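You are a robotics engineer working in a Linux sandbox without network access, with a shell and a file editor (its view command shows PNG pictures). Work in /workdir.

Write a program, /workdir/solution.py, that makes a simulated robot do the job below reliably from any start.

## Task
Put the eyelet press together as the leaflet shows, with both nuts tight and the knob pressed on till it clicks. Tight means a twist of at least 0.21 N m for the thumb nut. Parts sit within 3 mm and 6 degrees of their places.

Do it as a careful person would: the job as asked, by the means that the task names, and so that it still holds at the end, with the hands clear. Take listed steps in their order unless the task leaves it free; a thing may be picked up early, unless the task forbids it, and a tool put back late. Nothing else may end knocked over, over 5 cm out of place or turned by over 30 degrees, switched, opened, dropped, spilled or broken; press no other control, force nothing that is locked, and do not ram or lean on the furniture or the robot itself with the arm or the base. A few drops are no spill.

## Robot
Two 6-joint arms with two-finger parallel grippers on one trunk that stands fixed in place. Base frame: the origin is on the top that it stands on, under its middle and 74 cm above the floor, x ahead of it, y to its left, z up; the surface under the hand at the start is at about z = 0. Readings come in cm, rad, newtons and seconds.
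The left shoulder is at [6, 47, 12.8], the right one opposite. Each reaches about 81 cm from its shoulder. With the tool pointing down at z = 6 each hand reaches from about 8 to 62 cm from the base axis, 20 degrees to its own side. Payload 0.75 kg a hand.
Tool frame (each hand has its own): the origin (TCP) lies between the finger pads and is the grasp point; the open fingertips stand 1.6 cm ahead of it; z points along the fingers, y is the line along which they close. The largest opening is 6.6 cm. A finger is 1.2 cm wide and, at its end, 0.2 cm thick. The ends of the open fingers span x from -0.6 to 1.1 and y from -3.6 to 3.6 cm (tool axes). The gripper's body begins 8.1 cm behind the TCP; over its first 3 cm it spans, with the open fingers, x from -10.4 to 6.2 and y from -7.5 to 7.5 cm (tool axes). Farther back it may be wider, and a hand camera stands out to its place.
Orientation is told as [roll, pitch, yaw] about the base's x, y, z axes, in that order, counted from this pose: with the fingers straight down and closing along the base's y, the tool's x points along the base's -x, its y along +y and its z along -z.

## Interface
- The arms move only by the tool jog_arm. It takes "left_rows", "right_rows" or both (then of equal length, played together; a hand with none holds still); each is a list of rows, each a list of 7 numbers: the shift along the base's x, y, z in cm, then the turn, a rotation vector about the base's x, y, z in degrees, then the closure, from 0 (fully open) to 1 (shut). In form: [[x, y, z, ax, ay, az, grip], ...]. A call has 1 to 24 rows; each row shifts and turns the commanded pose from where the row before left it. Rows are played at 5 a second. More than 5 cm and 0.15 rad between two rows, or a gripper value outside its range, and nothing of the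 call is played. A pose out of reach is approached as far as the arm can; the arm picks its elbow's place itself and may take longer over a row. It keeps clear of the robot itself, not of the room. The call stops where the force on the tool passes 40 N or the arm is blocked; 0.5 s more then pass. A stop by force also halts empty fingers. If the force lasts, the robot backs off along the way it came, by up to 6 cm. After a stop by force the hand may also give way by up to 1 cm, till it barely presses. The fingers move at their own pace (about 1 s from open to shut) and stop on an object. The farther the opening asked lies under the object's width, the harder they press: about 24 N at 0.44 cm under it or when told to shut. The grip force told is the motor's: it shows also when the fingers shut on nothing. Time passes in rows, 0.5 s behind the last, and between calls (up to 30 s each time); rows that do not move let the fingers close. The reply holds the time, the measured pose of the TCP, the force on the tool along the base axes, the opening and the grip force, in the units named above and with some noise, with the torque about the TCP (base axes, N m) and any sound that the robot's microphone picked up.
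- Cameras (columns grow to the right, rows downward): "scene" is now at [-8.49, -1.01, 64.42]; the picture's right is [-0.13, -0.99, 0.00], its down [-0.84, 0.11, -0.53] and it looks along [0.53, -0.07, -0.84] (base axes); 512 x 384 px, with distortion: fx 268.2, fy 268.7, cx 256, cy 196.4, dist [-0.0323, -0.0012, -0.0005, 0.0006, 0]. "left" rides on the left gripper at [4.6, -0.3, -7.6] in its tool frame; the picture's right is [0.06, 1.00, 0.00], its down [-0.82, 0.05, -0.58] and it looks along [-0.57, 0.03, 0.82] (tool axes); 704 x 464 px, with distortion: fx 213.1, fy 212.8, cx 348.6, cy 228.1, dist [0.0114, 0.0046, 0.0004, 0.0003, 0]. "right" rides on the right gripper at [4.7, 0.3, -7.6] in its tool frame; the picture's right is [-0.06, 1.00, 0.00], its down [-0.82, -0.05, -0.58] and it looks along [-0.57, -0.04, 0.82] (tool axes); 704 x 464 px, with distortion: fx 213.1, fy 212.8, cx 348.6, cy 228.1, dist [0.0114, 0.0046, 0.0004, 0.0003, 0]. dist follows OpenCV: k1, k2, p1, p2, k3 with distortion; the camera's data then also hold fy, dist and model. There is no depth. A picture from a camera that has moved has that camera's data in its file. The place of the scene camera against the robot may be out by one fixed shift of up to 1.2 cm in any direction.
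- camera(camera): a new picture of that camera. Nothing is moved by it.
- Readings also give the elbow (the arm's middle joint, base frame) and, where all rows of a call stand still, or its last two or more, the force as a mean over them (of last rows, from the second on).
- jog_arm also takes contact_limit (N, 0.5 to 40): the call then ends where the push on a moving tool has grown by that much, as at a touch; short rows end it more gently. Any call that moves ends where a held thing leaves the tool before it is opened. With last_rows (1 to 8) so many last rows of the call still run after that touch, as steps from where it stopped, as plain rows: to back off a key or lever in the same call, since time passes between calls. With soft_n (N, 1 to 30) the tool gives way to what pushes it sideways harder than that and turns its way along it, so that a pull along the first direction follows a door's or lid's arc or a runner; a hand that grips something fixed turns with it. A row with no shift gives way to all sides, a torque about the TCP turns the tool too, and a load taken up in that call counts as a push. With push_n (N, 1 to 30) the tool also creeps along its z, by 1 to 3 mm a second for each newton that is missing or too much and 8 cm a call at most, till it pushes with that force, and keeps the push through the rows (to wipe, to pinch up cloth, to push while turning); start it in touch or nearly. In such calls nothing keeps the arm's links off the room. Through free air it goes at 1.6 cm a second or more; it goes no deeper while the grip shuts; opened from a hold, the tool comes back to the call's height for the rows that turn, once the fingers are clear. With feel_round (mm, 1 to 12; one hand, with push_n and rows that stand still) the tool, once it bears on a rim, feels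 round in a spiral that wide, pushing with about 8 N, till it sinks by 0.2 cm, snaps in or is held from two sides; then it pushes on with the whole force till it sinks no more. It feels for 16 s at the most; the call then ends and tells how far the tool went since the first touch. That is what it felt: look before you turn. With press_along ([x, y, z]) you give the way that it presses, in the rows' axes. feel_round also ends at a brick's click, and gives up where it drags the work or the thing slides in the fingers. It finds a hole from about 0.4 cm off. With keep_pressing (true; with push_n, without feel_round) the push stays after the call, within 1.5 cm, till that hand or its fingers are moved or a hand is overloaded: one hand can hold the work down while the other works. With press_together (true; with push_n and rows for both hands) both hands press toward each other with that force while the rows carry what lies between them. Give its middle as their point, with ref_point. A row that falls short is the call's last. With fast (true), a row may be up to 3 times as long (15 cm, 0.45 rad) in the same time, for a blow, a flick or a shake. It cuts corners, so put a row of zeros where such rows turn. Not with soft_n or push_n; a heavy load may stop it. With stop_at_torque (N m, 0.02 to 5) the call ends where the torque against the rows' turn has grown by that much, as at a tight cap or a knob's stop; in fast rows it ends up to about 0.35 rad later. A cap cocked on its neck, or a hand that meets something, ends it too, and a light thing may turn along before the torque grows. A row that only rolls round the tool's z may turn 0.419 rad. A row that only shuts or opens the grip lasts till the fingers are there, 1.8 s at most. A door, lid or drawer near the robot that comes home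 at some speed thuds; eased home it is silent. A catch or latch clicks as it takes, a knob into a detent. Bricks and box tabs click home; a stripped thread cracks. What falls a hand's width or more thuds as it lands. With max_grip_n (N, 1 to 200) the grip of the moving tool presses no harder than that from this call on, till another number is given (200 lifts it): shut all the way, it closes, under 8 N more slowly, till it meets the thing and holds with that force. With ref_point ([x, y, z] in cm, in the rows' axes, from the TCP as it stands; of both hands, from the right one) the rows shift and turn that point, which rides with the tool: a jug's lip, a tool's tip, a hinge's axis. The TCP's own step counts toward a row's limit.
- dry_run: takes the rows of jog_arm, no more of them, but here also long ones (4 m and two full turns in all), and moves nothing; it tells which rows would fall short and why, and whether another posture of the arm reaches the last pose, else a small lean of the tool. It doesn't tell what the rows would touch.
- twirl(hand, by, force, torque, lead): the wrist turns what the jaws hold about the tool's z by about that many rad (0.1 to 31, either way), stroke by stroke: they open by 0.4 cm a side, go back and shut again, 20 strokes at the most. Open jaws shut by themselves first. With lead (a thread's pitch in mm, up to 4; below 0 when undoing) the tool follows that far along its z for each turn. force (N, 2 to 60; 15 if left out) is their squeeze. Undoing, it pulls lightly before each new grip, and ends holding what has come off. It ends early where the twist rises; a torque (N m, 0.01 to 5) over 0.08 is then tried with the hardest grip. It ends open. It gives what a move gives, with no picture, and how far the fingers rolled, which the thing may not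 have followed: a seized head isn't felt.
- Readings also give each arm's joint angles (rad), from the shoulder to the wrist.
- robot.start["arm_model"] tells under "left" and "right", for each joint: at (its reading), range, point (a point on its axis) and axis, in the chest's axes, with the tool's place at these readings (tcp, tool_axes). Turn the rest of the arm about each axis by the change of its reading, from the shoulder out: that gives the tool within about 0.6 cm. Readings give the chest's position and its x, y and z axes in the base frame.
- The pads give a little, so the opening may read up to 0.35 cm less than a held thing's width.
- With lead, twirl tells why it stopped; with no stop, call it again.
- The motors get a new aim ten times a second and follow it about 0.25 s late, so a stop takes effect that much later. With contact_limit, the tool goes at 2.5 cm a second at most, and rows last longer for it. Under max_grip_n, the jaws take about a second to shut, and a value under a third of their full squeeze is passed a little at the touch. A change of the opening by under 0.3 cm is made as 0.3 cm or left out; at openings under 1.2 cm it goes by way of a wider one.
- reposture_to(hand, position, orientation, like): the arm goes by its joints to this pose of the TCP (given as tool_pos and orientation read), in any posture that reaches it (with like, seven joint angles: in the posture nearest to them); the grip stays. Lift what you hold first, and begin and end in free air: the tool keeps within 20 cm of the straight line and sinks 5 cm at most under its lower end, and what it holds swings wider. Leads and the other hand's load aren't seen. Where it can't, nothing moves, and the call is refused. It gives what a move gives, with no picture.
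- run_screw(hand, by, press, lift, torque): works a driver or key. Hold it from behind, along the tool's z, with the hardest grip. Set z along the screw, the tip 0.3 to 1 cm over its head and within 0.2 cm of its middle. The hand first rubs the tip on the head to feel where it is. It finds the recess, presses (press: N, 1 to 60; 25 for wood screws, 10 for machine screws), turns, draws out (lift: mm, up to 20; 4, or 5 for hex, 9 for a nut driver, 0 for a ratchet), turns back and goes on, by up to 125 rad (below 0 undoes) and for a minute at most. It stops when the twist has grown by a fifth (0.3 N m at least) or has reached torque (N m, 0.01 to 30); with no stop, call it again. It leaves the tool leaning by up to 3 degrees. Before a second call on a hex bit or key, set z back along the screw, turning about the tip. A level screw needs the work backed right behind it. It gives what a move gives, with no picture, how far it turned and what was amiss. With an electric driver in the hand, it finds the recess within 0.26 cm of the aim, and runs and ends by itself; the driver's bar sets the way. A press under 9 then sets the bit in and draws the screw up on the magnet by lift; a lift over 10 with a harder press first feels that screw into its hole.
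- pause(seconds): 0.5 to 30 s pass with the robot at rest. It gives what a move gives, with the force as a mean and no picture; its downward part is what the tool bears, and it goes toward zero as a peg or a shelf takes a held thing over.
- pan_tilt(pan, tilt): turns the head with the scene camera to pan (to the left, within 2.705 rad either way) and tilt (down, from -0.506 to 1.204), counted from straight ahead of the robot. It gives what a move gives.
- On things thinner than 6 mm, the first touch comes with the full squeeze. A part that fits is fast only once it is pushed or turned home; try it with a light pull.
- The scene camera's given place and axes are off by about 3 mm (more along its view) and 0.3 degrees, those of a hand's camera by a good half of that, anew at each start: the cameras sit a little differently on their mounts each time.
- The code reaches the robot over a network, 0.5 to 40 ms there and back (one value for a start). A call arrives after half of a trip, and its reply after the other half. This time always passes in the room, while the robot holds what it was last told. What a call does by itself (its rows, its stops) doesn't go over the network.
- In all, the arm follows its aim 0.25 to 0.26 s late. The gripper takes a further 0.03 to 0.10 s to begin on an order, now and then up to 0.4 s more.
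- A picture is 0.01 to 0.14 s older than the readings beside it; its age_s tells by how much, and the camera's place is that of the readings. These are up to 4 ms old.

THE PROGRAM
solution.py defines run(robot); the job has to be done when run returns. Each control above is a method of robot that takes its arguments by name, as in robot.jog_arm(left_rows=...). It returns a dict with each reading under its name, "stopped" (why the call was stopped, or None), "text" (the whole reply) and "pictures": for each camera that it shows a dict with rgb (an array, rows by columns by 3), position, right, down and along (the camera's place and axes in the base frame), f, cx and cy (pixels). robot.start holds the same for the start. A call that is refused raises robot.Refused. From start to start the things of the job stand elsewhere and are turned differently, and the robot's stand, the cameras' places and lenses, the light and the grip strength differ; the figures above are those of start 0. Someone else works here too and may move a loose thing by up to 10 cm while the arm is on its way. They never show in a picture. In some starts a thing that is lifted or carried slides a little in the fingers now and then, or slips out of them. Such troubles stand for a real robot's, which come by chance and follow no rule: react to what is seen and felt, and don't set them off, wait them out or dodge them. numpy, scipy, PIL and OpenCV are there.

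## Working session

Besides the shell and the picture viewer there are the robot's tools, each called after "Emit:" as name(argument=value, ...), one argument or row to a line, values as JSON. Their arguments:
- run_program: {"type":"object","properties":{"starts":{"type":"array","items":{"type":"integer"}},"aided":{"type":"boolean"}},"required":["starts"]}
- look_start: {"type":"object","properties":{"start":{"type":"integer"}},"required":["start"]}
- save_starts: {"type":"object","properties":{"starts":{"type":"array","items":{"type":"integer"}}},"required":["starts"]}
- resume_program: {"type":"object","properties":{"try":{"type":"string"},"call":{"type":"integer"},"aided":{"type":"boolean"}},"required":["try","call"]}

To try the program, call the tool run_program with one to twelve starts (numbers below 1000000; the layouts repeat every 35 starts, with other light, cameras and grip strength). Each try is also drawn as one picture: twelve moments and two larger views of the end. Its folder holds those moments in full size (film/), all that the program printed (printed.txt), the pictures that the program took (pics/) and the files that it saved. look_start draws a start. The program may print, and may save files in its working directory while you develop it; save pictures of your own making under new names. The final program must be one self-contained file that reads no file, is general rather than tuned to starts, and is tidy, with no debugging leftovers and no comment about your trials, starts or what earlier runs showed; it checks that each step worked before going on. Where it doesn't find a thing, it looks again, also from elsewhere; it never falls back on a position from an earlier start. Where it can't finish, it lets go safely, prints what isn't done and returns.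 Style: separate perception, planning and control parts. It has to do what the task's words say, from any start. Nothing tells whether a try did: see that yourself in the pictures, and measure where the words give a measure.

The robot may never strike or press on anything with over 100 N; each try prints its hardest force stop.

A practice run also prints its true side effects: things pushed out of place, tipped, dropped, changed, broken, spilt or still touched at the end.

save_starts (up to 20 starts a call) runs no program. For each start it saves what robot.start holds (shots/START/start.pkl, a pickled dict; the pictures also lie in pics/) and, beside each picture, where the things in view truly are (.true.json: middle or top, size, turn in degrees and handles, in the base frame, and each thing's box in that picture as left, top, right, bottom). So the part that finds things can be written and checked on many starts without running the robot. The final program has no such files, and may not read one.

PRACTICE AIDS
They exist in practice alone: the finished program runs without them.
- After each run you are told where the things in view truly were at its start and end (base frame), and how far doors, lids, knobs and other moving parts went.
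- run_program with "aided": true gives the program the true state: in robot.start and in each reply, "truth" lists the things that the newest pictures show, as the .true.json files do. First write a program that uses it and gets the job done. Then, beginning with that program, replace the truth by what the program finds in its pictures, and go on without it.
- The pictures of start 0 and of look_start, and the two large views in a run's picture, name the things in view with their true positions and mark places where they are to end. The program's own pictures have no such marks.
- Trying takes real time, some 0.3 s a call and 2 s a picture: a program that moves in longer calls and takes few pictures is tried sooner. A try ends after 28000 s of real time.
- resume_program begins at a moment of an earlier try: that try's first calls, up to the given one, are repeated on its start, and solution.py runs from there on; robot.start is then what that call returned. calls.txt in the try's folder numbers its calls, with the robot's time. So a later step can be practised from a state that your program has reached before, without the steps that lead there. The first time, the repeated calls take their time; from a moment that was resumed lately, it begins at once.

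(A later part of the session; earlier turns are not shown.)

```bash
cd /workdir && cat src/a_geom.py src/b_parts.py
```

```text
"""Puts the eyelet press together as its leaflet shows.

The parts are found by fitting their shapes to pictures from the head and both hands. One hand
then carries each part to its place while the other watches, since the arms' own readings are too
coarse for the fits. Each step is checked before the next, and tried anew if it has failed.

Sections: geometry, models of the kit and the robot, perception, planning, control, the job.
"""

import contextlib
import itertools
import math
from dataclasses import dataclass
from functools import cached_property, lru_cache

import cv2
import numpy as np

# ======================================================================================
# Geometry. Lengths are in cm, angles in rad, poses are 4 x 4 matrices.
# ======================================================================================

EX, EY, EZ = np.eye(3)
DEG = np.pi / 180
norm = np.linalg.norm


def unit(v):
    v = np.asarray(v, float)
    return v / np.maximum(norm(v, axis=-1, keepdims=True), 1e-12)


def rot(vector):
    return cv2.Rodrigues(np.asarray(vector, float))[0]


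def rotvec(matrix):
    return cv2.Rodrigues(np.ascontiguousarray(matrix[:3, :3]))[0].ravel()


def pose(position=(0, 0, 0), rotation=None):
    T = np.eye(4)
    T[:3, 3] = position
    if rotation is not None:
        T[:3, :3] = rotation
    return T


def inv(T):
    return pose(-T[:3, :3].T @ T[:3, 3], T[:3, :3].T)


def apply(T, points):
    return np.asarray(points) @ T[:3, :3].T + T[:3, 3]


def shifted(T, shift):
    return pose(T[:3, 3] + shift, T[:3, :3])


def nudged(T, step):
    """T shifted by step[:3] and turned about its own origin by step[3:], in world axes."""
    return pose(T[:3, 3] + step[:3], rot(step[3:]) @ T[:3, :3])


def gap(A, B):
    """The step that nudges pose A to pose B."""
    return np.r_[B[:3, 3] - A[:3, 3], rotvec(B[:3, :3] @ A[:3, :3].T)]


def swing(a, b):
    """The shortest rotation that takes direction a to direction b."""
    a, b = unit(a), unit(b)
    axis = np.cross(a, b)
    if norm(axis) < 1e-9:
        axis = np.cross(a, EX if abs(a[0]) < 0.9 else EY)
    return rot(unit(axis) * angle_between(a, b))


def angle_between(a, b):
    return float(np.arccos(np.clip(unit(a) @ unit(b), -1, 1)))


def yaw_of(T):
    return float(np.arctan2(T[1, 0], T[0, 0]))


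class Shape:
    """A rigid thing made of convex blocks and cylinders, with the edges that a camera sees."""

    FACES = 12

    def __init__(self, spacing=0.08):
        self.spacing = spacing
        self.blocks = np.zeros((0, self.FACES, 4))   # face normals and offsets
        self.cylinders = np.zeros((0, 5))            # middle, half length, radius
        self.edges = np.zeros((0, 14))               # point, tangent, two normals, two weights
        self.flanks = np.zeros((0, 7))               # x, y, z, radius, normal (out, up), weight
        self.corners = np.zeros((0, 3))

    def _edge(self, points, tangent, normal_a, normal_b, outline, crease):
        n = len(points)
        columns = [np.broadcast_to(c, (n, 3)) for c in (points, tangent, normal_a, normal_b)]
        rows = np.hstack(columns + [np.broadcast_to([outline, crease], (n, 2))])
        self.edges = np.vstack([self.edges, rows])

    def _steps(self, length):
        n = max(1, int(round(length / self.spacing)))
        return (np.arange(n)[:, None] + 0.5) / n

    def line(self, a, b, normal_a, normal_b, outline=1.0, crease=1.0):
        a, b = np.asarray(a, float), np.asarray(b, float)
        self._edge(a + self._steps(norm(b - a)) * (b - a), unit(b - a), normal_a, normal_b,
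                   outline, crease)
        return self

    def ring(self, centre, normal, radius, weight=1.0):
        """The rim of a hole in a flat face."""
        phi = 2 * np.pi * self._steps(2 * np.pi * radius)
        u, v, _ = swing(EZ, normal).T
        out = np.cos(phi) * u + np.sin(phi) * v
        self._edge(centre + radius * out, np.cross(normal, out), normal, normal, weight, weight)
        return self

    def loft(self, bottom, top, weight=1.0, crease=0.5):
        """A convex block between two polygons that have equally many corners."""
        bottom, top = np.asarray(bottom, float), np.asarray(top, float)
        n, middle = len(bottom), (bottom + top).mean(0) / 2
        faces = [np.array([bottom[i - 1], bottom[i], top[i], top[i - 1]]) for i in range(n)]
        planes = []
        for face in faces + [bottom, top]:
            normal = unit(np.cross(face, np.roll(face, -1, 0)).sum(0))
            normal *= np.sign(normal @ (face.mean(0) - middle))
            planes.append(np.r_[normal, (face @ normal).max()])
        planes = np.array(planes)
        self.blocks = np.vstack([self.blocks, planes[None, np.arange(self.FACES) % (n + 2)]])
        self.corners = np.vstack([self.corners, bottom, top])
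        for i in range(n):
            for a, b, other in ((bottom[i - 1], bottom[i], n), (top[i - 1], top[i], n + 1),
                                (bottom[i], top[i], (i + 1) % n)):
                self.line(a, b, planes[i, :3], planes[other, :3], weight, weight * crease)
        return self

    def box(self, x, y, z, **weights):
        plan = [(x[0], y[0]), (x[1], y[0]), (x[1], y[1]), (x[0], y[1])]
        return self.loft([(*p, z[0]) for p in plan], [(*p, z[1]) for p in plan], **weights)

    def lathe(self, profile, at=(0, 0), weight=1.0, crease=0.5):
        """A turned solid about an upright axis; profile lists (radius, z) from the bottom up."""
        profile = np.array([(0, profile[0][1]), *profile, (0, profile[-1][1])], float)
        runs = np.diff(profile, axis=0)
        normals = unit(runs[:, ::-1] * [1, -1])
        for start, run, normal in zip(profile, runs, normals):
            if run[1] > 0:
                radius, z = start + run / 2
                row = [*at, z, run[1] / 2, radius - abs(run[0]) / 2]
                self.cylinders = np.vstack([self.cylinders, row])
                points = start + self._steps(norm(run)) * run
                rows = [[*at, z, r, *normal, weight] for r, z in points]
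                self.flanks = np.vstack([self.flanks, rows])
        for (radius, z), below, above in zip(profile[1:], normals, normals[1:]):
            phi = 2 * np.pi * self._steps(2 * np.pi * radius)
            out = np.cos(phi) * EX + np.sin(phi) * EY
            circle = np.r_[at, z] + radius * out
            sharp = below @ above < 0.75
            self._edge(circle, np.cross(EZ, out), below[0] * out + below[1] * EZ,
                       above[0] * out + above[1] * EZ, weight, weight * crease * sharp)
            self.corners = np.vstack([self.corners, circle[::max(1, len(circle) // 16)]])
        return self

    def contour(self, eye):
        """Points, tangents, outward normals and weights of the edges that face the eye."""
        e = self.edges
        sight = unit(eye - e[:, :3])
        a, b = (sight * e[:, 6:9]).sum(1), (sight * e[:, 9:12]).sum(1)
        outline = (a > 0) != (b > 0)
        weight = np.where(outline, e[:, 12], e[:, 13] * (np.minimum(a, b) > 0.12))
        outward = (e[:, 6:9] + e[:, 9:12]) * outline[:, None]
        found = [np.c_[e[:, :6], outward, weight]]
        f = self.flanks
        to_eye = eye - f[:, :3]
        cosine = (f[:, 3] - f[:, 5] / f[:, 4] * to_eye[:, 2]) / (norm(to_eye[:, :2], axis=1) + 1e-9)
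        f, to_eye, cosine = (v[np.abs(cosine) < 1] for v in (f, to_eye, cosine))
        for side in (-1, 1):
            phi = (np.arctan2(to_eye[:, 1], to_eye[:, 0]) + side * np.arccos(cosine))[:, None]
            out = np.cos(phi) * EX + np.sin(phi) * EY
            found.append(np.c_[f[:, :3] + f[:, 3:4] * out, f[:, 4:5] * EZ - f[:, 5:6] * out,
                               f[:, 4:5] * out + f[:, 5:6] * EZ, f[:, 6]])
        found = np.vstack([rows[rows[:, 9] > 0] for rows in found])
        return found[:, :3], found[:, 3:6], found[:, 6:9], found[:, 9]

    def entry(self, eye, points, grow):
        """How far along each sight line from eye to a point (1 at the point) the shape begins."""
        ray = points - eye
        planes, c = self.blocks, self.cylinders
        speed = planes[..., :3] @ ray.T + 1e-12
        t = (planes[..., 3] + grow - planes[..., :3] @ eye)[..., None] / speed
        near, far = np.where(speed < 0, t, 0).max(1), np.where(speed > 0, t, np.inf).min(1)

        start, climb = eye - c[:, :3], ray[:, 2] + 1e-12
        t0, t1 = ((side * (c[:, 3:4] + grow) - start[:, 2:]) / climb for side in (-1, 1))
        a, b = (ray[:, :2] ** 2).sum(1) + 1e-12, start[:, :2] @ ray[:, :2].T
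        outside = (start[:, :2] ** 2).sum(1) - (c[:, 4] + grow) ** 2
        root = np.sqrt(np.maximum(b ** 2 - a * outside[:, None], 0))
        near = np.vstack([near, np.maximum(np.minimum(t0, t1), (-b - root) / a)]).clip(0)
        far = np.vstack([far, np.minimum(np.maximum(t0, t1), (root - b) / a)])
        return np.where(near < far, near, np.inf).min(0)

    def distance(self, points):
        """A lower bound of each point's distance from the shape; below zero inside it."""
        planes, c = self.blocks, self.cylinders
        from_blocks = (planes[..., :3] @ points.T - planes[..., 3:]).max(1)
        across = np.hypot(points[:, 0] - c[:, :1], points[:, 1] - c[:, 1:2]) - c[:, 4:]
        along = np.abs(points[:, 2] - c[:, 2:3]) - c[:, 3:4]
        from_cylinders = np.where((across > 0) & (along > 0), np.hypot(across, along),
                                  np.maximum(across, along))
        return np.vstack([from_blocks, from_cylinders]).min(0)

    @cached_property
    def middle(self):
        return (self.corners.min(0) + self.corners.max(0)) / 2

    @cached_property
    def radius(self):
        return norm(self.corners - self.middle, axis=1).max()

    @cached_property
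    def skeleton(self):
        """The corners, and points along the edges and flanks, for collision checks."""
        f = self.flanks
        sides = [f[:, :3] + f[:, 3:4] * out for out in (EX, EY, -EX, -EY)]
        points = np.vstack([self.edges[:, :3], *sides])
        kept = np.unique(np.round(points / 0.8), axis=0, return_index=True)[1]
        return np.vstack([self.corners, points[kept]])


class Body:
    """A shape at a pose. Moving things keep at least berth away from it."""

    def __init__(self, shape, at, berth=0.15, colours=("grey",)):
        self.shape, self.pose, self.berth, self.colours = shape, at, berth, colours

    @property
    def middle(self):
        return apply(self.pose, self.shape.middle)

    @property
    def corners(self):
        return apply(self.pose, self.shape.corners)

    @property
    def skeleton(self):
        return apply(self.pose, self.shape.skeleton)

    def local(self, points):
        return (points - self.pose[:3, 3]) @ self.pose[:3, :3]

    def distance(self, points):
        return self.shape.distance(self.local(points))

    def hides(self, eye, points, grow):
        """Which points the body, grown by a margin, hides from the eye."""
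        ray, to_middle = points - eye, self.middle - eye
        nearest = (ray @ to_middle / (ray * ray).sum(1)).clip(0, 1)
        hidden = norm(nearest[:, None] * ray - to_middle, axis=1) < self.shape.radius + grow
        near = np.flatnonzero(hidden)
        for first in range(0, len(near), 2000):
            some = near[first:first + 2000]
            hidden[some] = self.shape.entry(self.local(eye), self.local(points[some]), grow) < 1
        return hidden


# ======================================================================================
# The kit. Each part goes in along its own -z, with its leading end at z = 0.
# ======================================================================================

BOARD_TOP = 0.9
BOARD_X, BOARD_Y = (-11.5, 21.5), (-38, 38)
POSTS = (6.2, -6.2)
BED_TOP, SHOULDER, STUD_TOP = 2.2, 11.2, 14.8
PIVOT = 4.9


def bed_shape():
    shape = Shape(0.1).box((-5.5, 5.5), (-9.5, 9.5), (0, BED_TOP)).ring(BED_TOP * EZ, EZ, 0.65)
    for y in POSTS:
        shape.lathe([(0.7, BED_TOP), (0.7, SHOULDER - 0.06), (0.64, SHOULDER), (0.4, SHOULDER),
                     (0.4, STUD_TOP - 0.1), (0.3, STUD_TOP)], (0, y))
        shape.lathe([(0.3, BED_TOP), (0.3, BED_TOP + 1.3)], (3.8, np.sign(y) * 2.8), weight=0.3)
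    label = [(x, y, BED_TOP) for x, y in ((-4.9, -4), (-3.5, -4), (-3.5, 4), (-4.9, 4))]
    for i in range(4):
        shape.line(label[i - 1], label[i], EZ, EZ)
    return shape


def board_shape():
    """The board with its die block, pegs, pin rest and cleats, in the frame of the bed."""
    shape = Shape(0.2).box(BOARD_X, BOARD_Y, (-BOARD_TOP, 0), weight=0.5)
    shape.box((1.2, 4.8), (13.5, 30.5), (0, 4.0), weight=0.3)
    for y in (16, 22, 28):
        shape.ring(np.array([3, y, 4.0]), EZ, 0.72, weight=0.5)
    for y in (17, 23):
        shape.lathe([(0.6, 0), (0.6, 2.0)], (-6, y), weight=0)
    shape.box((3.3, 6.8), (-26.9, -25.1), (0, 2.0), weight=0)
    for side in (-1, 1):
        shape.box((-6.6, 6.6), (side * 7.5, side * 10.7), (0, 0.8), weight=0)
    return shape


def leaflet_shape():
    section = [(0, 0), (19.3, 0), (14.5, 26.5)]
    return Shape(0.3).loft(*([(x, y, z) for x, z in section] for y in (-21, 21)), crease=0)


def surroundings_shape():
    """What lies beyond the surveyed part of the bench, in the frame of the bed."""
    shape = Shape(2).box((42, 50), (-90, 90), (0, 60), weight=0)
    for side in (-1, 1):
        shape.box((-30, 42), (side * 64, side * 90), (0, 12), weight=0)
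        shape.box((21, 42), (side * 41, side * 64), (0, 8), weight=0)
    return shape


def bar_shape(width, length, height, holes):
    shape = Shape().box((-width / 2, width / 2), (-length / 2, length / 2), (0, height))
    for y, radius in holes:
        shape.ring(y * EY + height * EZ, EZ, radius).ring(y * EY, -EZ, radius)
    return shape


def head_shape():
    shape = bar_shape(4.2, 16.4, 1.8, [(-6.2, 0.45), (0, 0.65), (6.2, 0.45)])
    for side in (-1, 1):
        shape.box((side * 1.3, side * 2.1), (-1.6, 1.6), (1.8, 6.2))
        shape.ring(side * 2.1 * EX + PIVOT * EZ, side * EX, 0.45)
        shape.ring(side * 1.3 * EX + PIVOT * EZ, -side * EX, 0.45)
    return shape


def lever_shape():
    half = [(1.1, 0), (1.69, 0.48), (2.0, 1.5), (1.69, 2.68), (1.1, 3.1)]
    section = half + [(-y, z) for y, z in reversed(half)]
    shape = Shape().loft(*([(x, y, z) for y, z in section] for x in (-1.24, 1.24)))
    shape.lathe([(0.65, 3.1), (0.65, 7.92), (0.57, 8.0), (0.4, 8.0), (0.4, 9.1), (0.3, 9.2)])
    for side in (-1, 1):
        shape.ring(side * 1.24 * EX + 1.5 * EZ, side * EX, 0.47)
    return shape


def turned_shape(profile, top_hole=0.0, bottom_hole=0.0):
    shape = Shape(0.06).lathe(profile)
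    if top_hole:
        shape.ring(profile[-1][1] * EZ, EZ, top_hole)
    if bottom_hole:
        shape.ring(np.zeros(3), -EZ, bottom_hole)
    return shape


def tipped(degrees, about=EY):
    return rot(about * degrees * DEG)


def turns(count, either_way_up=False):
    """The rotations about its middle that leave a part as it was."""
    spins = [rot(EZ * 2 * np.pi * i / count) for i in range(count)]
    return spins + [spin @ tipped(180) for spin in spins if either_way_up]


@dataclass
class Looks:
    colours: tuple
    clarity: float                  # the share of its edges that pictures show as a rule
    brightness: tuple = (0, 999)


@dataclass(eq=False)
class Kind:
    name: str
    shape: Shape
    looks: Looks
    turns: list     # its symmetries
    rests: list     # the ways in which it can lie; it may be set down in the first two
    holds: list     # where the pads may take it: height on its axis, closing direction, width
    asides: tuple = (0.0,)      # how far to the side of its axis they may do so
    weight: float = 0.3         # N

    @property
    def is_round(self):
        return len(self.turns) > 4

    @cached_property
    def symmetries(self):
        return [pose(self.shape.middle - R @ self.shape.middle, R) for R in self.turns]

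    @cached_property
    def filling(self):
        """Points that fill it evenly."""
        ticks = np.arange(-8.25, 8.3, 0.5)
        points = self.shape.middle + list(itertools.product(ticks, repeat=3))
        return points[self.shape.distance(points) < 0.1]

    def attitudes(self, rest, degrees):
        """The different rotations that a way of resting allows, so many degrees apart."""
        found = []
        for yaw in range(0, 360, degrees):
            R = tipped(yaw, EZ) @ rest
            if not any(np.abs(R @ self.turns - known).max((1, 2)).min() < 1e-6 for known in found):
                found.append(R)
        return found

    def resting(self, rotation, spot):
        """The pose in which it rests, so rotated, with its middle over a spot of a flat surface."""
        x, y, _ = rotation @ self.shape.middle
        return pose(spot - [x, y, (self.shape.corners @ rotation[2]).min()], rotation)


UPRIGHT, LYING, INVERTED = tipped(0), tipped(90), tipped(180)

EDGE_GUIDE = Kind(
    "edge guide", bar_shape(1.4, 8.4, 1.8, [(-2.8, 0.35), (2.8, 0.35)]),
    Looks(("grey",), 0.88, (130, 999)), turns(2, True), [UPRIGHT, tipped(90, EX), LYING],
    [(0.9, EX, 1.4), (0.9, EZ, 1.8)], (0, -1.5, 1.5, -3, 3))
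BOTTOM_DIE = Kind(
    "bottom die",
    turned_shape([(0.5, 0), (0.6, 0.1), (0.6, 1.4), (1.4, 1.4), (1.4, 2.9), (1.3, 3.0),
                  (0.5, 3.0), (0.3, 3.4)]),
    Looks(("brass",), 0.75), turns(24), [UPRIGHT, LYING, tipped(31), tipped(158)],
    [(2.2, EY, 2.8)], weight=0.8)
SPRING = Kind(
    "return spring", turned_shape([(1.0, 0), (1.12, 0.1), (1.12, 4.5), (1.0, 4.6)], 0.88, 0.88),
    Looks(("grey",), 0.57), turns(24, True), [UPRIGHT, LYING], [(3.3, EY, 2.3)])
RAM = Kind(
    "ram bar", bar_shape(3.2, 16.4, 1.6, [(-6.2, 0.75), (0, 0.65), (6.2, 0.75)]),
    Looks(("orange",), 0.9), turns(2, True), [UPRIGHT, tipped(90, EX), LYING],
    [(0.8, EX, 3.2), (0.8, EZ, 1.6)], (0, -1.5, 1.5, -3, 3), weight=2.2)
TOP_DIE = Kind(
    "top die", turned_shape([(0.5, 0), (0.6, 0.1), (0.6, 3.4), (1.2, 3.4), (1.2, 4.5), (1.1, 4.6)]),
    Looks(("grey",), 0.75, (0, 135)), turns(24), [UPRIGHT, tipped(80), INVERTED],
    [(4.1, EY, 2.4)], weight=0.8)
HEAD = Kind(
    "press head", head_shape(),
    Looks(("blue",), 0.76), turns(2), [UPRIGHT, LYING, INVERTED, tipped(146, EX)],
    [(4.0, EX, 4.2)], weight=2.4)
NUT = Kind(
    "thumb nut", turned_shape([(0.85, 0), (0.85, 0.4), (1.4, 0.4), (1.4, 1.5)], 0.43, 0.43),
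    Looks(("brass",), 0.82), turns(24), [UPRIGHT, LYING, INVERTED, tipped(20), tipped(45)],
    [(0.95, EY, 2.8), (0.75, EZ, 1.5), (0.75, -EZ, 1.5)])
PLUNGER = Kind(
    "plunger",
    turned_shape([(0.5, 0), (0.6, 0.1), (0.6, 3.85), (1.05, 3.85), (1.05, 4.9), (0.95, 5.0)]),
    Looks(("grey",), 0.68, (100, 999)), turns(24), [UPRIGHT, tipped(83), INVERTED],
    [(4.5, EY, 2.1)])
LEVER = Kind(
    "cam lever", lever_shape(),
    Looks(("grey",), 0.75), turns(2), [UPRIGHT, LYING, tipped(103, EX)],
    [(5.6, rot(EZ * a * DEG) @ EX, 1.3) for a in range(0, 180, 30)], weight=2.2)
PIN = Kind(
    "pivot pin",
    turned_shape([(0.3, 0), (0.4, 0.1), (0.4, 4.7), (0.8, 4.7), (0.8, 6.42), (0.72, 6.5)]),
    Looks(("brass", "grey"), 0.74), turns(24), [tipped(86), INVERTED, tipped(117)],
    [(5.65, EY, 1.6)])
KNOB = Kind(
    "lever knob",
    turned_shape([(1.1, 0), (1.1, 1.3), (1.5, 1.8), (1.5, 3.0), (1.15, 3.6)], bottom_hole=0.43),
    Looks(("red",), 0.76), turns(24), [UPRIGHT, LYING, INVERTED],
    [(2.4, EY, 3.0), (1.8, EZ, 3.6), (1.8, -EZ, 3.6)])


class Part(Body):
    """One part of the kit. Its pose is None while its place is not known."""

    def __init__(self, kind, at=None):
        super().__init__(kind.shape, at, 0.35, kind.looks.colours)
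        self.kind = kind
        self.tilt_doubt = 0.35      # degrees
        self.setbacks = 0

    def nearest_twin(self, at, target):
        """The pose that looks like at and is turned most nearly like target."""
        twin = max((at @ S for S in self.kind.symmetries),
                   key=lambda T: np.trace(T[:3, :3].T @ target[:3, :3]))
        if self.kind.is_round:
            twin[:3, :3] = swing(target[:3, 2], twin[:3, 2]) @ target[:3, :3]
        return twin


@dataclass(eq=False)
class Step:
    """One step of the leaflet."""

    kind: Kind
    seat: np.ndarray        # the part's place, in the frame of the bed
    gates: tuple            # how far short of its place it has to thread into or onto something
    drop: float = 0.0       # how far short of its place it may be let go, to slide home by itself
    host: Kind = None       # the part whose hole or rod takes it, where that is not the bed
    snug: float = 0.0       # how far short of its place it rests till it is turned or pressed home
    push: float = 0.0       # the force in N with which it may be worked in


LEAFLET = [
    Step(EDGE_GUIDE, pose([3.8, 0, BED_TOP]), (1.3,)),
    Step(BOTTOM_DIE, pose([0, 0, 0.8]), (1.4,)),
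    *(Step(SPRING, pose([0, y, BED_TOP]), (12.6, 9.0), 3.0) for y in POSTS),
    Step(RAM, pose([0, 0, 6.8]), (8.0, 4.4)),
    Step(TOP_DIE, pose([0, 0, 5.0]), (3.4,), 1.0, RAM),
    Step(HEAD, pose([0, 0, SHOULDER]), (3.6,)),
    *(Step(NUT, pose([0, y, 13.0]), (1.8,), 1.0, snug=0.75) for y in POSTS),
    Step(PLUNGER, pose([0, 0, 9.6]), (3.4,), 2.8, HEAD),
    Step(LEVER, pose([0, 0, 14.6]), (2.8,), 0.0, HEAD),
    Step(PIN, pose([2.6, 0, SHOULDER + PIVOT], tipped(-90)), (4.7,), 0.0, HEAD, push=5),
    Step(KNOB, pose([0, 0, 22.6]), (1.2,), 0.3, LEVER, 0.3),
]


def step_of(kind):
    return next(step for step in LEAFLET if step.kind is kind)
```

```bash
cd /workdir && cat src/c_robot.py src/d_vision.py
```

```text
# ======================================================================================
# The robot: kinematics and bulk of an arm.
# ======================================================================================

FULL_OPENING = 6.6
FINGERTIP = 1.6
POINTING_DOWN = np.diag([-1.0, 1.0, -1.0])


@lru_cache(maxsize=None)
def finger_shape(side):
    def section(x0, x1, inner, thickness, z):
        y0, y1 = side * inner, side * (inner + thickness)
        return [(x0, y0, z), (x1, y0, z), (x1, y1, z), (x0, y1, z)]

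    tip, root = section(-0.2, 0.805, 0.014, 0.17, 1.617), section(-2.2, 1.936, 0.566, 2.057, -4)
    knuckle, slide = section(-2.8, 3.2, 0.7, 2.1, -5.6), section(-2.8, 2.8, 0.7, 2.1, -8.1)
    return (Shape(0.1).loft(tip, root, crease=0).loft(root, knuckle, weight=0)
            .loft(knuckle, slide, weight=0))


def fingers_at(tool, opening):
    return [Body(finger_shape(side), tool @ pose(side * opening / 2 * EY), 2.2) for side in (-1, 1)]


GRIPPER = (Shape(0.8)
           .box((-2.3, 2.1), (-7.5, 7.5), (-11, -8.1)).box((-2.3, 2.1), (-4, 4), (-9, -7.3))
           .box((2, 6.2), (-0.9, 0.9), (-9.8, -7.6)).box((-10.6, -6), (-2.2, 2.2), (-13.7, -9))
           .box((-6, -3), (-1.5, 1.5), (-12.5, -10.3)).box((-3.6, 2.4), (-2.8, 2.8), (-22, -11)))
FOREARM = Shape(0.8).box((-2, 32), (-3.5, 3.5), (-3, 3)).box((-4, 4), (-5.5, 5.5), (-3, 3))
UPPER_ARM = Shape(0.8).box((-2.5, 2.5), (-3, 3), (0, 33)).box((-3, 3), (-5.5, 5.5), (-5, 6))
ARM_BASE = (Shape(0.8).lathe([(10.5, 0), (10.5, 1.2), (7, 1.2), (7, 8)])
            .box((-20, -6), (-6, 6), (0, 5)))
# The robot keeps its hands out of these spaces round the arms' bases.
GUARDS = [Body(Shape(0.8).lathe([(11.1, 0), (11.1, 8.3)]).box((-20, -6), (-6, 6), (0, 8.3)),
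               pose([6, y, 0]), 0.7) for y in (47, -47)]
MAST = Body(Shape(0.8).lathe([(5.0, 0), (5.0, 3.3)]).box((-3.6, 3.6), (-3.4, 3.4), (3.3, 5.6))
            .lathe([(3.3, 5.6), (3.3, 9.6)])
            .loft(*([(x + 2.1 * a, 2.1 * b, z) for a, b in ((1, 1), (-1, 1), (-1, -1), (1, -1))]
                    for x, z in ((-0.3, 9.6), (-14, 60))), weight=0), pose(), 0.3)
TABLE = Body(Shape(50).box((-15, 75), (-90, 90), (-3, 0)), pose())


class Linkage:
    """The six joints of one arm, in the posture with the elbow up and the wrist bent down."""

    UPPER, BEND, FORE, HAND = 30.585, 0.196, 30.0, 19.98
    LOWEST = np.array([-3.0, -1.7, 0.5, -2.9, 0.2, -2.95])
    HIGHEST = np.array([3.0, 1.17, 2.95, 2.9, 2.14, 2.95])
    FLANGE = rot(EY * np.pi / 2)
    SOFTNESS = np.array([6.5, 7, 6, 22, 10, 55]) * 1e-5     # rad per N cm

    def __init__(self, side):
        self.shoulder = np.array([6, 47 * side, 12.8])

    def frames(self, q):
        """The poses of upper arm, forearm and tool."""
        waist = rot(EZ * q[0])
        upper = pose(self.shoulder, waist @ rot(EY * q[1]))
        elbow = apply(upper, self.UPPER * np.array([math.sin(self.BEND), 0, math.cos(self.BEND)]))
        fore = pose(elbow, waist @ rot(EY * (q[1] + q[2] - np.pi / 2)))
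        hand = fore[:3, :3] @ rot(EX * q[3]) @ rot(EY * q[4]) @ rot(EX * q[5])
        tcp = apply(fore, self.FORE * EX) + self.HAND * hand[:, 0]
        return upper, fore, pose(tcp, hand @ self.FLANGE)

    def tool(self, q):
        return self.frames(q)[2]

    def joints(self, tool):
        """The joint angles for a tool pose; the elbow is straight where it is out of reach."""
        x, y, z = tool[:3, 3] - self.HAND * tool[:3, 2] - self.shoulder
        waist, out = math.atan2(y, x), math.hypot(x, y)
        a, b = self.UPPER, self.FORE
        c = min(max(math.hypot(out, z), 1.0), a + b - 1e-6)
        lift = math.atan2(out, z) - math.acos((a * a + c * c - b * b) / (2 * a * c)) - self.BEND
        elbow = np.pi - math.acos((a * a + b * b - c * c) / (2 * a * b)) + self.BEND
        fore = rot(EZ * waist) @ rot(EY * (lift + elbow - np.pi / 2))
        m = fore.T @ tool[:3, :3] @ self.FLANGE.T
        return np.array([waist, lift, elbow, math.atan2(m[1, 0], -m[2, 0]),
                         math.atan2(math.hypot(m[1, 0], m[2, 0]), m[0, 0]),
                         math.atan2(m[0, 1], m[0, 2])])

    def jacobian(self, q):
        here = self.tool(q)
        return np.array([gap(here, self.tool(q + 1e-3 * e)) / 1e-3 for e in np.eye(6)]).T

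    def slack(self, q):
        """How far the joints trail their commands when they turn down and when they turn up."""
        def height(q):
            _, fore, tool = self.frames(q)
            return fore[2, 3] / 30 + 0.78 * fore[2, 0] + 0.19 * tool[2, 2]

        weight = (np.array([height(q + 1e-3 * e) for e in np.eye(6)]) - height(q)) / 1e-3
        sag = weight * [0, 14.2, 12.3, 46, 19.8, 0]
        friction = [5.9, 2.1, 5.6, 1.4, 2.0, 4.8] + np.abs(sag) * [0, 0.49, 0.27, 0.3, 0, 0]
        return np.array([sag - friction, sag + friction]) / 1000

    def strain(self, tool):
        """How awkward a tool pose is: near zero when easy, infinite when out of range."""
        q = self.joints(tool)
        room = np.minimum(q - self.LOWEST, self.HIGHEST - q)
        if room.min() < 0:
            return np.inf
        return 3 * ((1 - room / 0.5).clip(0) ** 2).sum() + 0.3 * q[3] ** 2 + 0.06 * q[5] ** 2

    def bodies(self, tool, opening):
        """Both fingers, the gripper, the forearm, the upper arm and the base."""
        upper, fore, _ = self.frames(self.joints(tool))
        return fingers_at(tool, opening) + [
            Body(GRIPPER, tool, 2.5), Body(FOREARM, fore, 3.0), Body(UPPER_ARM, upper, 2.0),
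            Body(ARM_BASE, pose(self.shoulder * [1, 1, 0]), 0.3)]


# ======================================================================================
# Perception, first half: fitting known shapes to the edges in pictures.
# ======================================================================================

def spread(shift, turn):
    """The covariance of a pose, from its standard deviations in cm and degrees."""
    return np.diag(np.r_[np.broadcast_to(shift, 3), np.broadcast_to(turn, 3) * DEG] ** 2)


def spread_in(frame, at, shift, turn):
    """The covariance of a pose that may shift along the axes of a frame and turn about them."""
    effect = np.kron(np.eye(2), frame[:3, :3])
    effect[:3, 3:] = np.cross(frame[:3, :3].T, at[:3, 3] - frame[:3, 3]).T
    return effect @ spread(shift, turn) @ effect.T


def camera_pose(picture):
    u, _, v = np.linalg.svd(np.c_[picture["right"], picture["down"], picture["along"]])
    return pose(picture["position"], u @ v)


class View:
    """One picture. Its camera sits at mount on a carrier, whose pose can be refined."""

    DIRECTIONS = 8

    def __init__(self, picture, carrier, mount, blinds):
        self.picture, self.pose, self.mount = picture, carrier, mount
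        self.blinds = blinds    # the parts of the robot that may be in the way
        self.focal = np.array([picture["f"], picture.get("fy", picture["f"])])
        self.centre = np.array([picture["cx"], picture["cy"]]) - 0.5
        self.dist = np.asarray(picture.get("dist", np.zeros(5)), float)
        self.rgb = np.asarray(picture["rgb"])
        self.size = np.array(self.rgb.shape[1::-1])

    @property
    def camera(self):
        return self.pose @ self.mount

    @property
    def eye(self):
        return self.camera[:3, 3]

    @cached_property
    def image(self):
        return cv2.GaussianBlur(self.rgb.astype(np.float32), (0, 0), 0.6)

    @cached_property
    def edge_distance(self):
        """For each direction of edge, every pixel's distance from one, in quarter pixels."""
        soft = cv2.GaussianBlur(np.sqrt(self.image + 10) * 16, (0, 0), 0.6)
        dx, dy = (cv2.Sobel(soft, -1, *order) for order in ((1, 0), (0, 1)))
        edges = cv2.Canny((8 * dx).astype(np.int16), (8 * dy).astype(np.int16), 110, 220,
                          L2gradient=True) > 0
        doubled = np.arctan2(2 * (dx * dy)[edges].sum(1), (dx * dx - dy * dy)[edges].sum(1))
        maps = []
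        for i in range(self.DIRECTIONS):
            free = np.ones(edges.shape, np.uint8)
            free[edges] = np.cos(doubled - 2 * np.pi * i / self.DIRECTIONS) < 0.55
            maps.append(cv2.distanceTransform(free, cv2.DIST_L2, 3))
        return (4 * np.array(maps).clip(0, 63)).astype(np.uint8)

    def stripes(self, body):
        """A copy of the view that is bright where stripes run across the body's axis."""
        a, b = self.project(body.middle + np.outer([-0.4, 0.4], body.pose[:3, 2]))
        half = np.rint((b - a).clip(-40, 40) / 2).astype(int)
        size = np.abs(half).max() + 1
        kernel = np.zeros((2 * size + 1,) * 2, np.uint8)
        cv2.line(kernel, (size - half).tolist(), (size + half).tolist(), 1)
        grey = self.rgb.mean(2, dtype=np.float32)
        light = cv2.morphologyEx(grey, cv2.MORPH_CLOSE, kernel)
        dark = cv2.morphologyEx(grey, cv2.MORPH_OPEN, kernel)
        depth = cv2.GaussianBlur(80 * np.tanh(3 * (light - dark) / (light + 20)), (0, 0), 0.8)
        picture = {**self.picture, "rgb": np.dstack([depth] * 3)}
        return View(picture, self.pose, self.mount, self.blinds)

    def project(self, points):
        """Pixels of world points; far outside the picture for points behind the camera."""
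        local = apply(inv(self.camera), points)
        flat = local[..., :2] / np.maximum(local[..., 2:], 1e-3)
        r2 = np.minimum((flat ** 2).sum(-1, keepdims=True), 6)
        k1, k2, p1, p2, _ = self.dist
        skew = 2 * flat.clip(-3, 3) @ [[p2], [p1]]
        bent = flat * (1 + k1 * r2 + k2 * r2 ** 2 + skew) + r2 * [p2, p1]
        return bent * self.focal + self.centre

    def slopes(self, points):
        """How each point's pixel changes as the point moves: n x 2 x 3."""
        camera = self.camera
        local = apply(inv(camera), points)[:, :, None]
        axes, depth = camera[:3, :3].T, local[:, 2:]
        return self.focal[:, None] * (axes[:2] - local[:, :2] / depth * axes[2]) / depth

    def on_level(self, pixels, z):
        """The points at height z that pixels show; far away for those above the horizon."""
        bent = (np.reshape(pixels, (-1, 1, 2)) - self.centre) / self.focal
        flat = cv2.undistortPoints(bent, np.eye(3), self.dist)[:, 0]
        rays = np.c_[flat, np.ones(len(flat))] @ self.camera[:3, :3].T
        return self.eye + rays * (z - self.eye[2]) / np.minimum(rays[:, 2:], -1e-2)

    def shows(self, points, scenery):
        """Which points lie in the picture with nothing known in front of them."""
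        pixels, eye = self.project(points), self.eye
        seen = ((pixels > 3) & (pixels < self.size - 4)).all(1)
        for bodies, grow in ((self.blinds[:2], 0.08), (self.blinds[2:], 0.5), (scenery, -0.02)):
            for body in bodies:
                if seen.any():
                    seen[seen] = ~body.hides(eye, points[seen], grow)
        return seen

    def find_edges(self, pixels, normals, reach):
        """The offset of the likeliest edge along each normal, and how distinct it is (0 to 1)."""
        steps = np.arange(-reach - 1, reach + 1.01, 0.5)
        at = (pixels[:, None] + normals[:, None] * steps[:, None]).astype(np.float32)
        profile = cv2.remap(self.image, at[..., 0], at[..., 1], cv2.INTER_CUBIC,
                            borderMode=cv2.BORDER_REPLICATE)
        contrast = norm(profile[:, 2:] - profile[:, :-2], axis=2)
        before, here, after = contrast[:, :-2], contrast[:, 1:-1], contrast[:, 2:]
        steps = steps[2:-2]
        merit = ((here > before) & (here >= after)) * np.sqrt(here) * np.exp(-(steps / reach) ** 2)
        best = np.arange(len(pixels)), merit.argmax(1)
        bend = np.minimum(before[best] - 2 * here[best] + after[best], -1e-6)
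        offset = steps[best[1]] + (0.25 * (before[best] - after[best]) / bend).clip(-0.5, 0.5)
        return offset, ((here[best] - 3) / 12).clip(0, 1) * (merit[best] > 0)


class Outline:
    """The edges of some bodies that one view shows, kept in the frame of the first body."""

    MOST_WEIGHT = 60    # keeps a near view from drowning a far one

    def __init__(self, view, bodies, scenery, step=3.0):
        self.view, self.anchor = view, bodies[0]
        found = []
        for body in bodies:
            points, tangents, outward, weights = body.shape.contour(body.local(view.eye))
            R = body.pose[:3, :3]
            found.append(np.c_[apply(body.pose, points), body.shape.spacing * tangents @ R.T,
                               outward @ R.T, weights])
        found = np.vstack(found)
        starts, ends = view.project(found[:, :3]), view.project(found[:, :3] + found[:, 3:6])
        length = norm(ends - starts, axis=1)
        found = found[np.diff(np.floor(np.cumsum(np.minimum(length / step, 1))), prepend=0) > 0]
        others = [body for body in scenery if body not in bodies]
        found = found[view.shows(found[:, :3], [*bodies, *others])]
        R = self.anchor.pose[:3, :3]
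        self.points, self.tangents = self.anchor.local(found[:, :3]), found[:, 3:6] @ R
        self.outward = found[:, 6:9] @ R
        self.weights = found[:, 9] / (1 + found[:, 9].sum() / self.MOST_WEIGHT)

    def __len__(self):
        return len(self.points)

    def in_picture(self, pivot=np.zeros(3)):
        """Pixels, normals, and the pixels' motion (n x 2 x 6) as the bodies move about a pivot."""
        points = apply(self.anchor.pose, self.points)
        slopes = self.view.slopes(points)
        along = np.einsum("nij,nj->ni", slopes, self.tangents @ self.anchor.pose[:3, :3].T)
        motion = np.concatenate([slopes, np.cross((points - pivot)[:, None], slopes)], axis=2)
        return self.view.project(points), unit(along[:, ::-1] * [1, -1]), motion

    def sides(self, across):
        """Whether each normal points out of the bodies (1), into them (-1), or along a face (0)."""
        return np.sign((across[:, :3] @ self.anchor.pose[:3, :3] * self.outward).sum(1))

    def support(self):
        """The weight of the edges that the picture bears out, and that of all of them."""
        offset, distinct = self.view.find_edges(*self.in_picture()[:2], 2.0)
        return np.array([self.weights @ (distinct * np.exp(-offset ** 2 / 2)), self.weights.sum()])


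class Alignment:
    """Moves one thing, a view or a body, till the bodies' edges lie on those in the pictures."""

    NOISE, STOUTNESS = 0.5, 0.5     # pixels
    # Each round of the search has a stride and a blur in pixels, and keeps so many poses.
    ROUNDS = (1e3, 4, 60), (5, 3, 40), (3, 2, 25), (2, 1.5, 12), (1, 1, 1)

    def __init__(self, mover, views, bodies, scenery, covariance, step=3.0):
        self.mover, self.start, self.covariance = mover, mover.pose, covariance
        self.views, self.bodies, self.scenery, self.step = views, bodies, scenery, step
        self.sign = -1 if isinstance(mover, View) else 1
        self.information = np.zeros((6, 6))
        self.outlines = self._trace()

    def _trace(self):
        outlines = (Outline(view, self.bodies, self.scenery, self.step) for view in self.views)
        return [outline for outline in outlines if len(outline) > 3]

    def search(self, tries=600):
        """A wide search among random poses that narrows round the better ones."""
        if not self.outlines:
            return self
        root = np.linalg.cholesky(self.covariance)
        groups = []
        for outline in self.outlines:
            stride = 1 + len(outline) * len(self.outlines) // 220
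            pixels, normals, motion = (v[::stride] for v in outline.in_picture(self.start[:3, 3]))
            direction = np.arctan2(normals[:, 1], normals[:, 0]) / np.pi * View.DIRECTIONS
            groups.append((outline.view, pixels, np.rint(direction).astype(int) % View.DIRECTIONS,
                           self.sign * motion @ root, stride * outline.weights[::stride]))
        total = sum(group[4].sum() for group in groups) + 5
        stiffness = sum(np.einsum("n,nij,nik->jk", g[4], g[3], g[3]) for g in groups) / total

        def merit(steps, blur):
            nearness = 1 / (1 + (np.arange(256, dtype=np.float32) / 4 / blur) ** 2)
            value = -0.003 * (steps ** 2).sum(1)
            for view, pixels, direction, motion, weights in groups:
                at = (pixels[:, :, None] + 0.5 + motion @ steps.T).astype(int)
                x, y = (at[:, i].clip(0, view.size[i] - 1) for i in range(2))
                value += weights @ nearness[view.edge_distance[direction[:, None], y, x]] / total
            return value

        random = np.random.default_rng(0)
        pool = np.zeros((1, 6))
        for stride_px, blur, kept in self.ROUNDS:
            mutation = np.linalg.cholesky(np.linalg.inv(np.eye(6) + stiffness / stride_px ** 2))
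            offspring = random.choice(pool, tries) + random.normal(size=(tries, 6)) @ mutation.T
            pool = np.vstack([pool, offspring])
            pool = pool[np.argsort(-merit(pool, blur))[:kept]]
        self.mover.pose = nudged(self.start, root @ pool[0])
        self.outlines = self._trace()
        return self

    def refine(self, reaches=(3, 2, 1.5)):
        """Robust least squares on edges found to a fraction of a pixel.

        In each view the bodies may look a little stouter or slimmer than they are.
        """
        count = len(self.outlines)
        prior = np.eye(6 + count) / self.STOUTNESS ** 2
        prior[:6, :6] = np.linalg.inv(self.covariance)
        for reach in reaches if self.outlines else ():
            rows = []
            for outline, own in zip(self.outlines, np.eye(count)):
                pixels, normals, motion = outline.in_picture(self.mover.pose[:3, 3])
                offset, distinct = outline.view.find_edges(pixels, normals, reach)
                across = np.einsum("ni,nij->nj", normals, motion)
                rows.append(np.c_[self.sign * across, np.outer(outline.sides(across), own), offset,
                                  distinct * outline.weights / self.NOISE ** 2])
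            rows = np.vstack(rows)
            J, offset, step = rows[:, :-2], rows[:, -2], np.zeros(6 + count)
            pull = prior[:, :6] @ gap(self.mover.pose, self.start)
            for _ in range(4):
                weights = rows[:, -1] / (1 + ((offset - J @ step) / (0.5 * reach)) ** 2) ** 2
                information = J.T @ (J * weights[:, None])
                step = np.linalg.solve(information + prior, J.T @ (weights * offset) + pull)
            self.mover.pose = nudged(self.mover.pose, step[:6])
            self.information = information[:6, :6]
        return self

    @property
    def agreement(self):
        """The share of the edges that the pictures bear out."""
        borne, total = sum((outline.support() for outline in self.outlines), np.array([0, 3.0]))
        return borne / total


class Deviation:
    """How a hand's true pose differs from its readings, learnt from the hand's pictures.

    The state holds an offset for each joint, a shift of the whole arm against the bed, and a
    remainder that holds near the present pose only.
    """

    REMAINDER = spread(0.1, 0.2)

    def __init__(self, linkage):
        self.linkage = linkage
        self.state = np.zeros(15)
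        self.covariance = np.diag(np.r_[DEG * np.array([0.8, 0.8, 0.8, 2, 2, 3]), 0.7, 0.7, 0.2,
                                        np.zeros(6)] ** 2)
        self.covariance[9:, 9:] = self.REMAINDER

    @property
    def _nudge(self):
        return self.state[9:] + np.r_[self.state[6:9], 0, 0, 0]

    def true_pose(self, q):
        return nudged(self.linkage.tool(q + self.state[:6]), self._nudge)

    def joints_for(self, true_pose):
        return self.linkage.joints(nudged(true_pose, -self._nudge)) - self.state[:6]

    def travel(self, turned):
        """Let the remainder fade as the joints turn."""
        kept = np.r_[np.ones(9), np.full(6, math.exp(-turned / 0.5))]
        self.state *= kept
        self.covariance *= np.outer(kept, kept)
        self.covariance[9:, 9:] += (1 - kept[-1] ** 2) * self.REMAINDER

    def allow_slide(self, distance):
        """Allow for the board having slid on the table."""
        self.covariance[[0, 6, 7], [0, 6, 7]] += (distance * np.array([0.01, 1, 1])) ** 2

    def _effect(self, q):
        return np.hstack([self.linkage.jacobian(q + self.state[:6]), np.eye(6)[:, :3], np.eye(6)])

    def doubt(self, q):
        """The covariance of the true pose."""
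        effect = self._effect(q)
        return effect @ self.covariance @ effect.T

    def learn(self, q, seen_pose, information):
        doubt = self.doubt(q)
        gain = self.covariance @ self._effect(q).T @ np.linalg.inv(doubt)
        for _ in range(3):
            self.state += gain @ gap(self.true_pose(q), seen_pose)
        left = np.linalg.inv(np.linalg.inv(doubt) + information)
        self.covariance -= gain @ (doubt - left) @ gain.T
        self.covariance[9:, 9:] += spread(0.03, 0.06)
```

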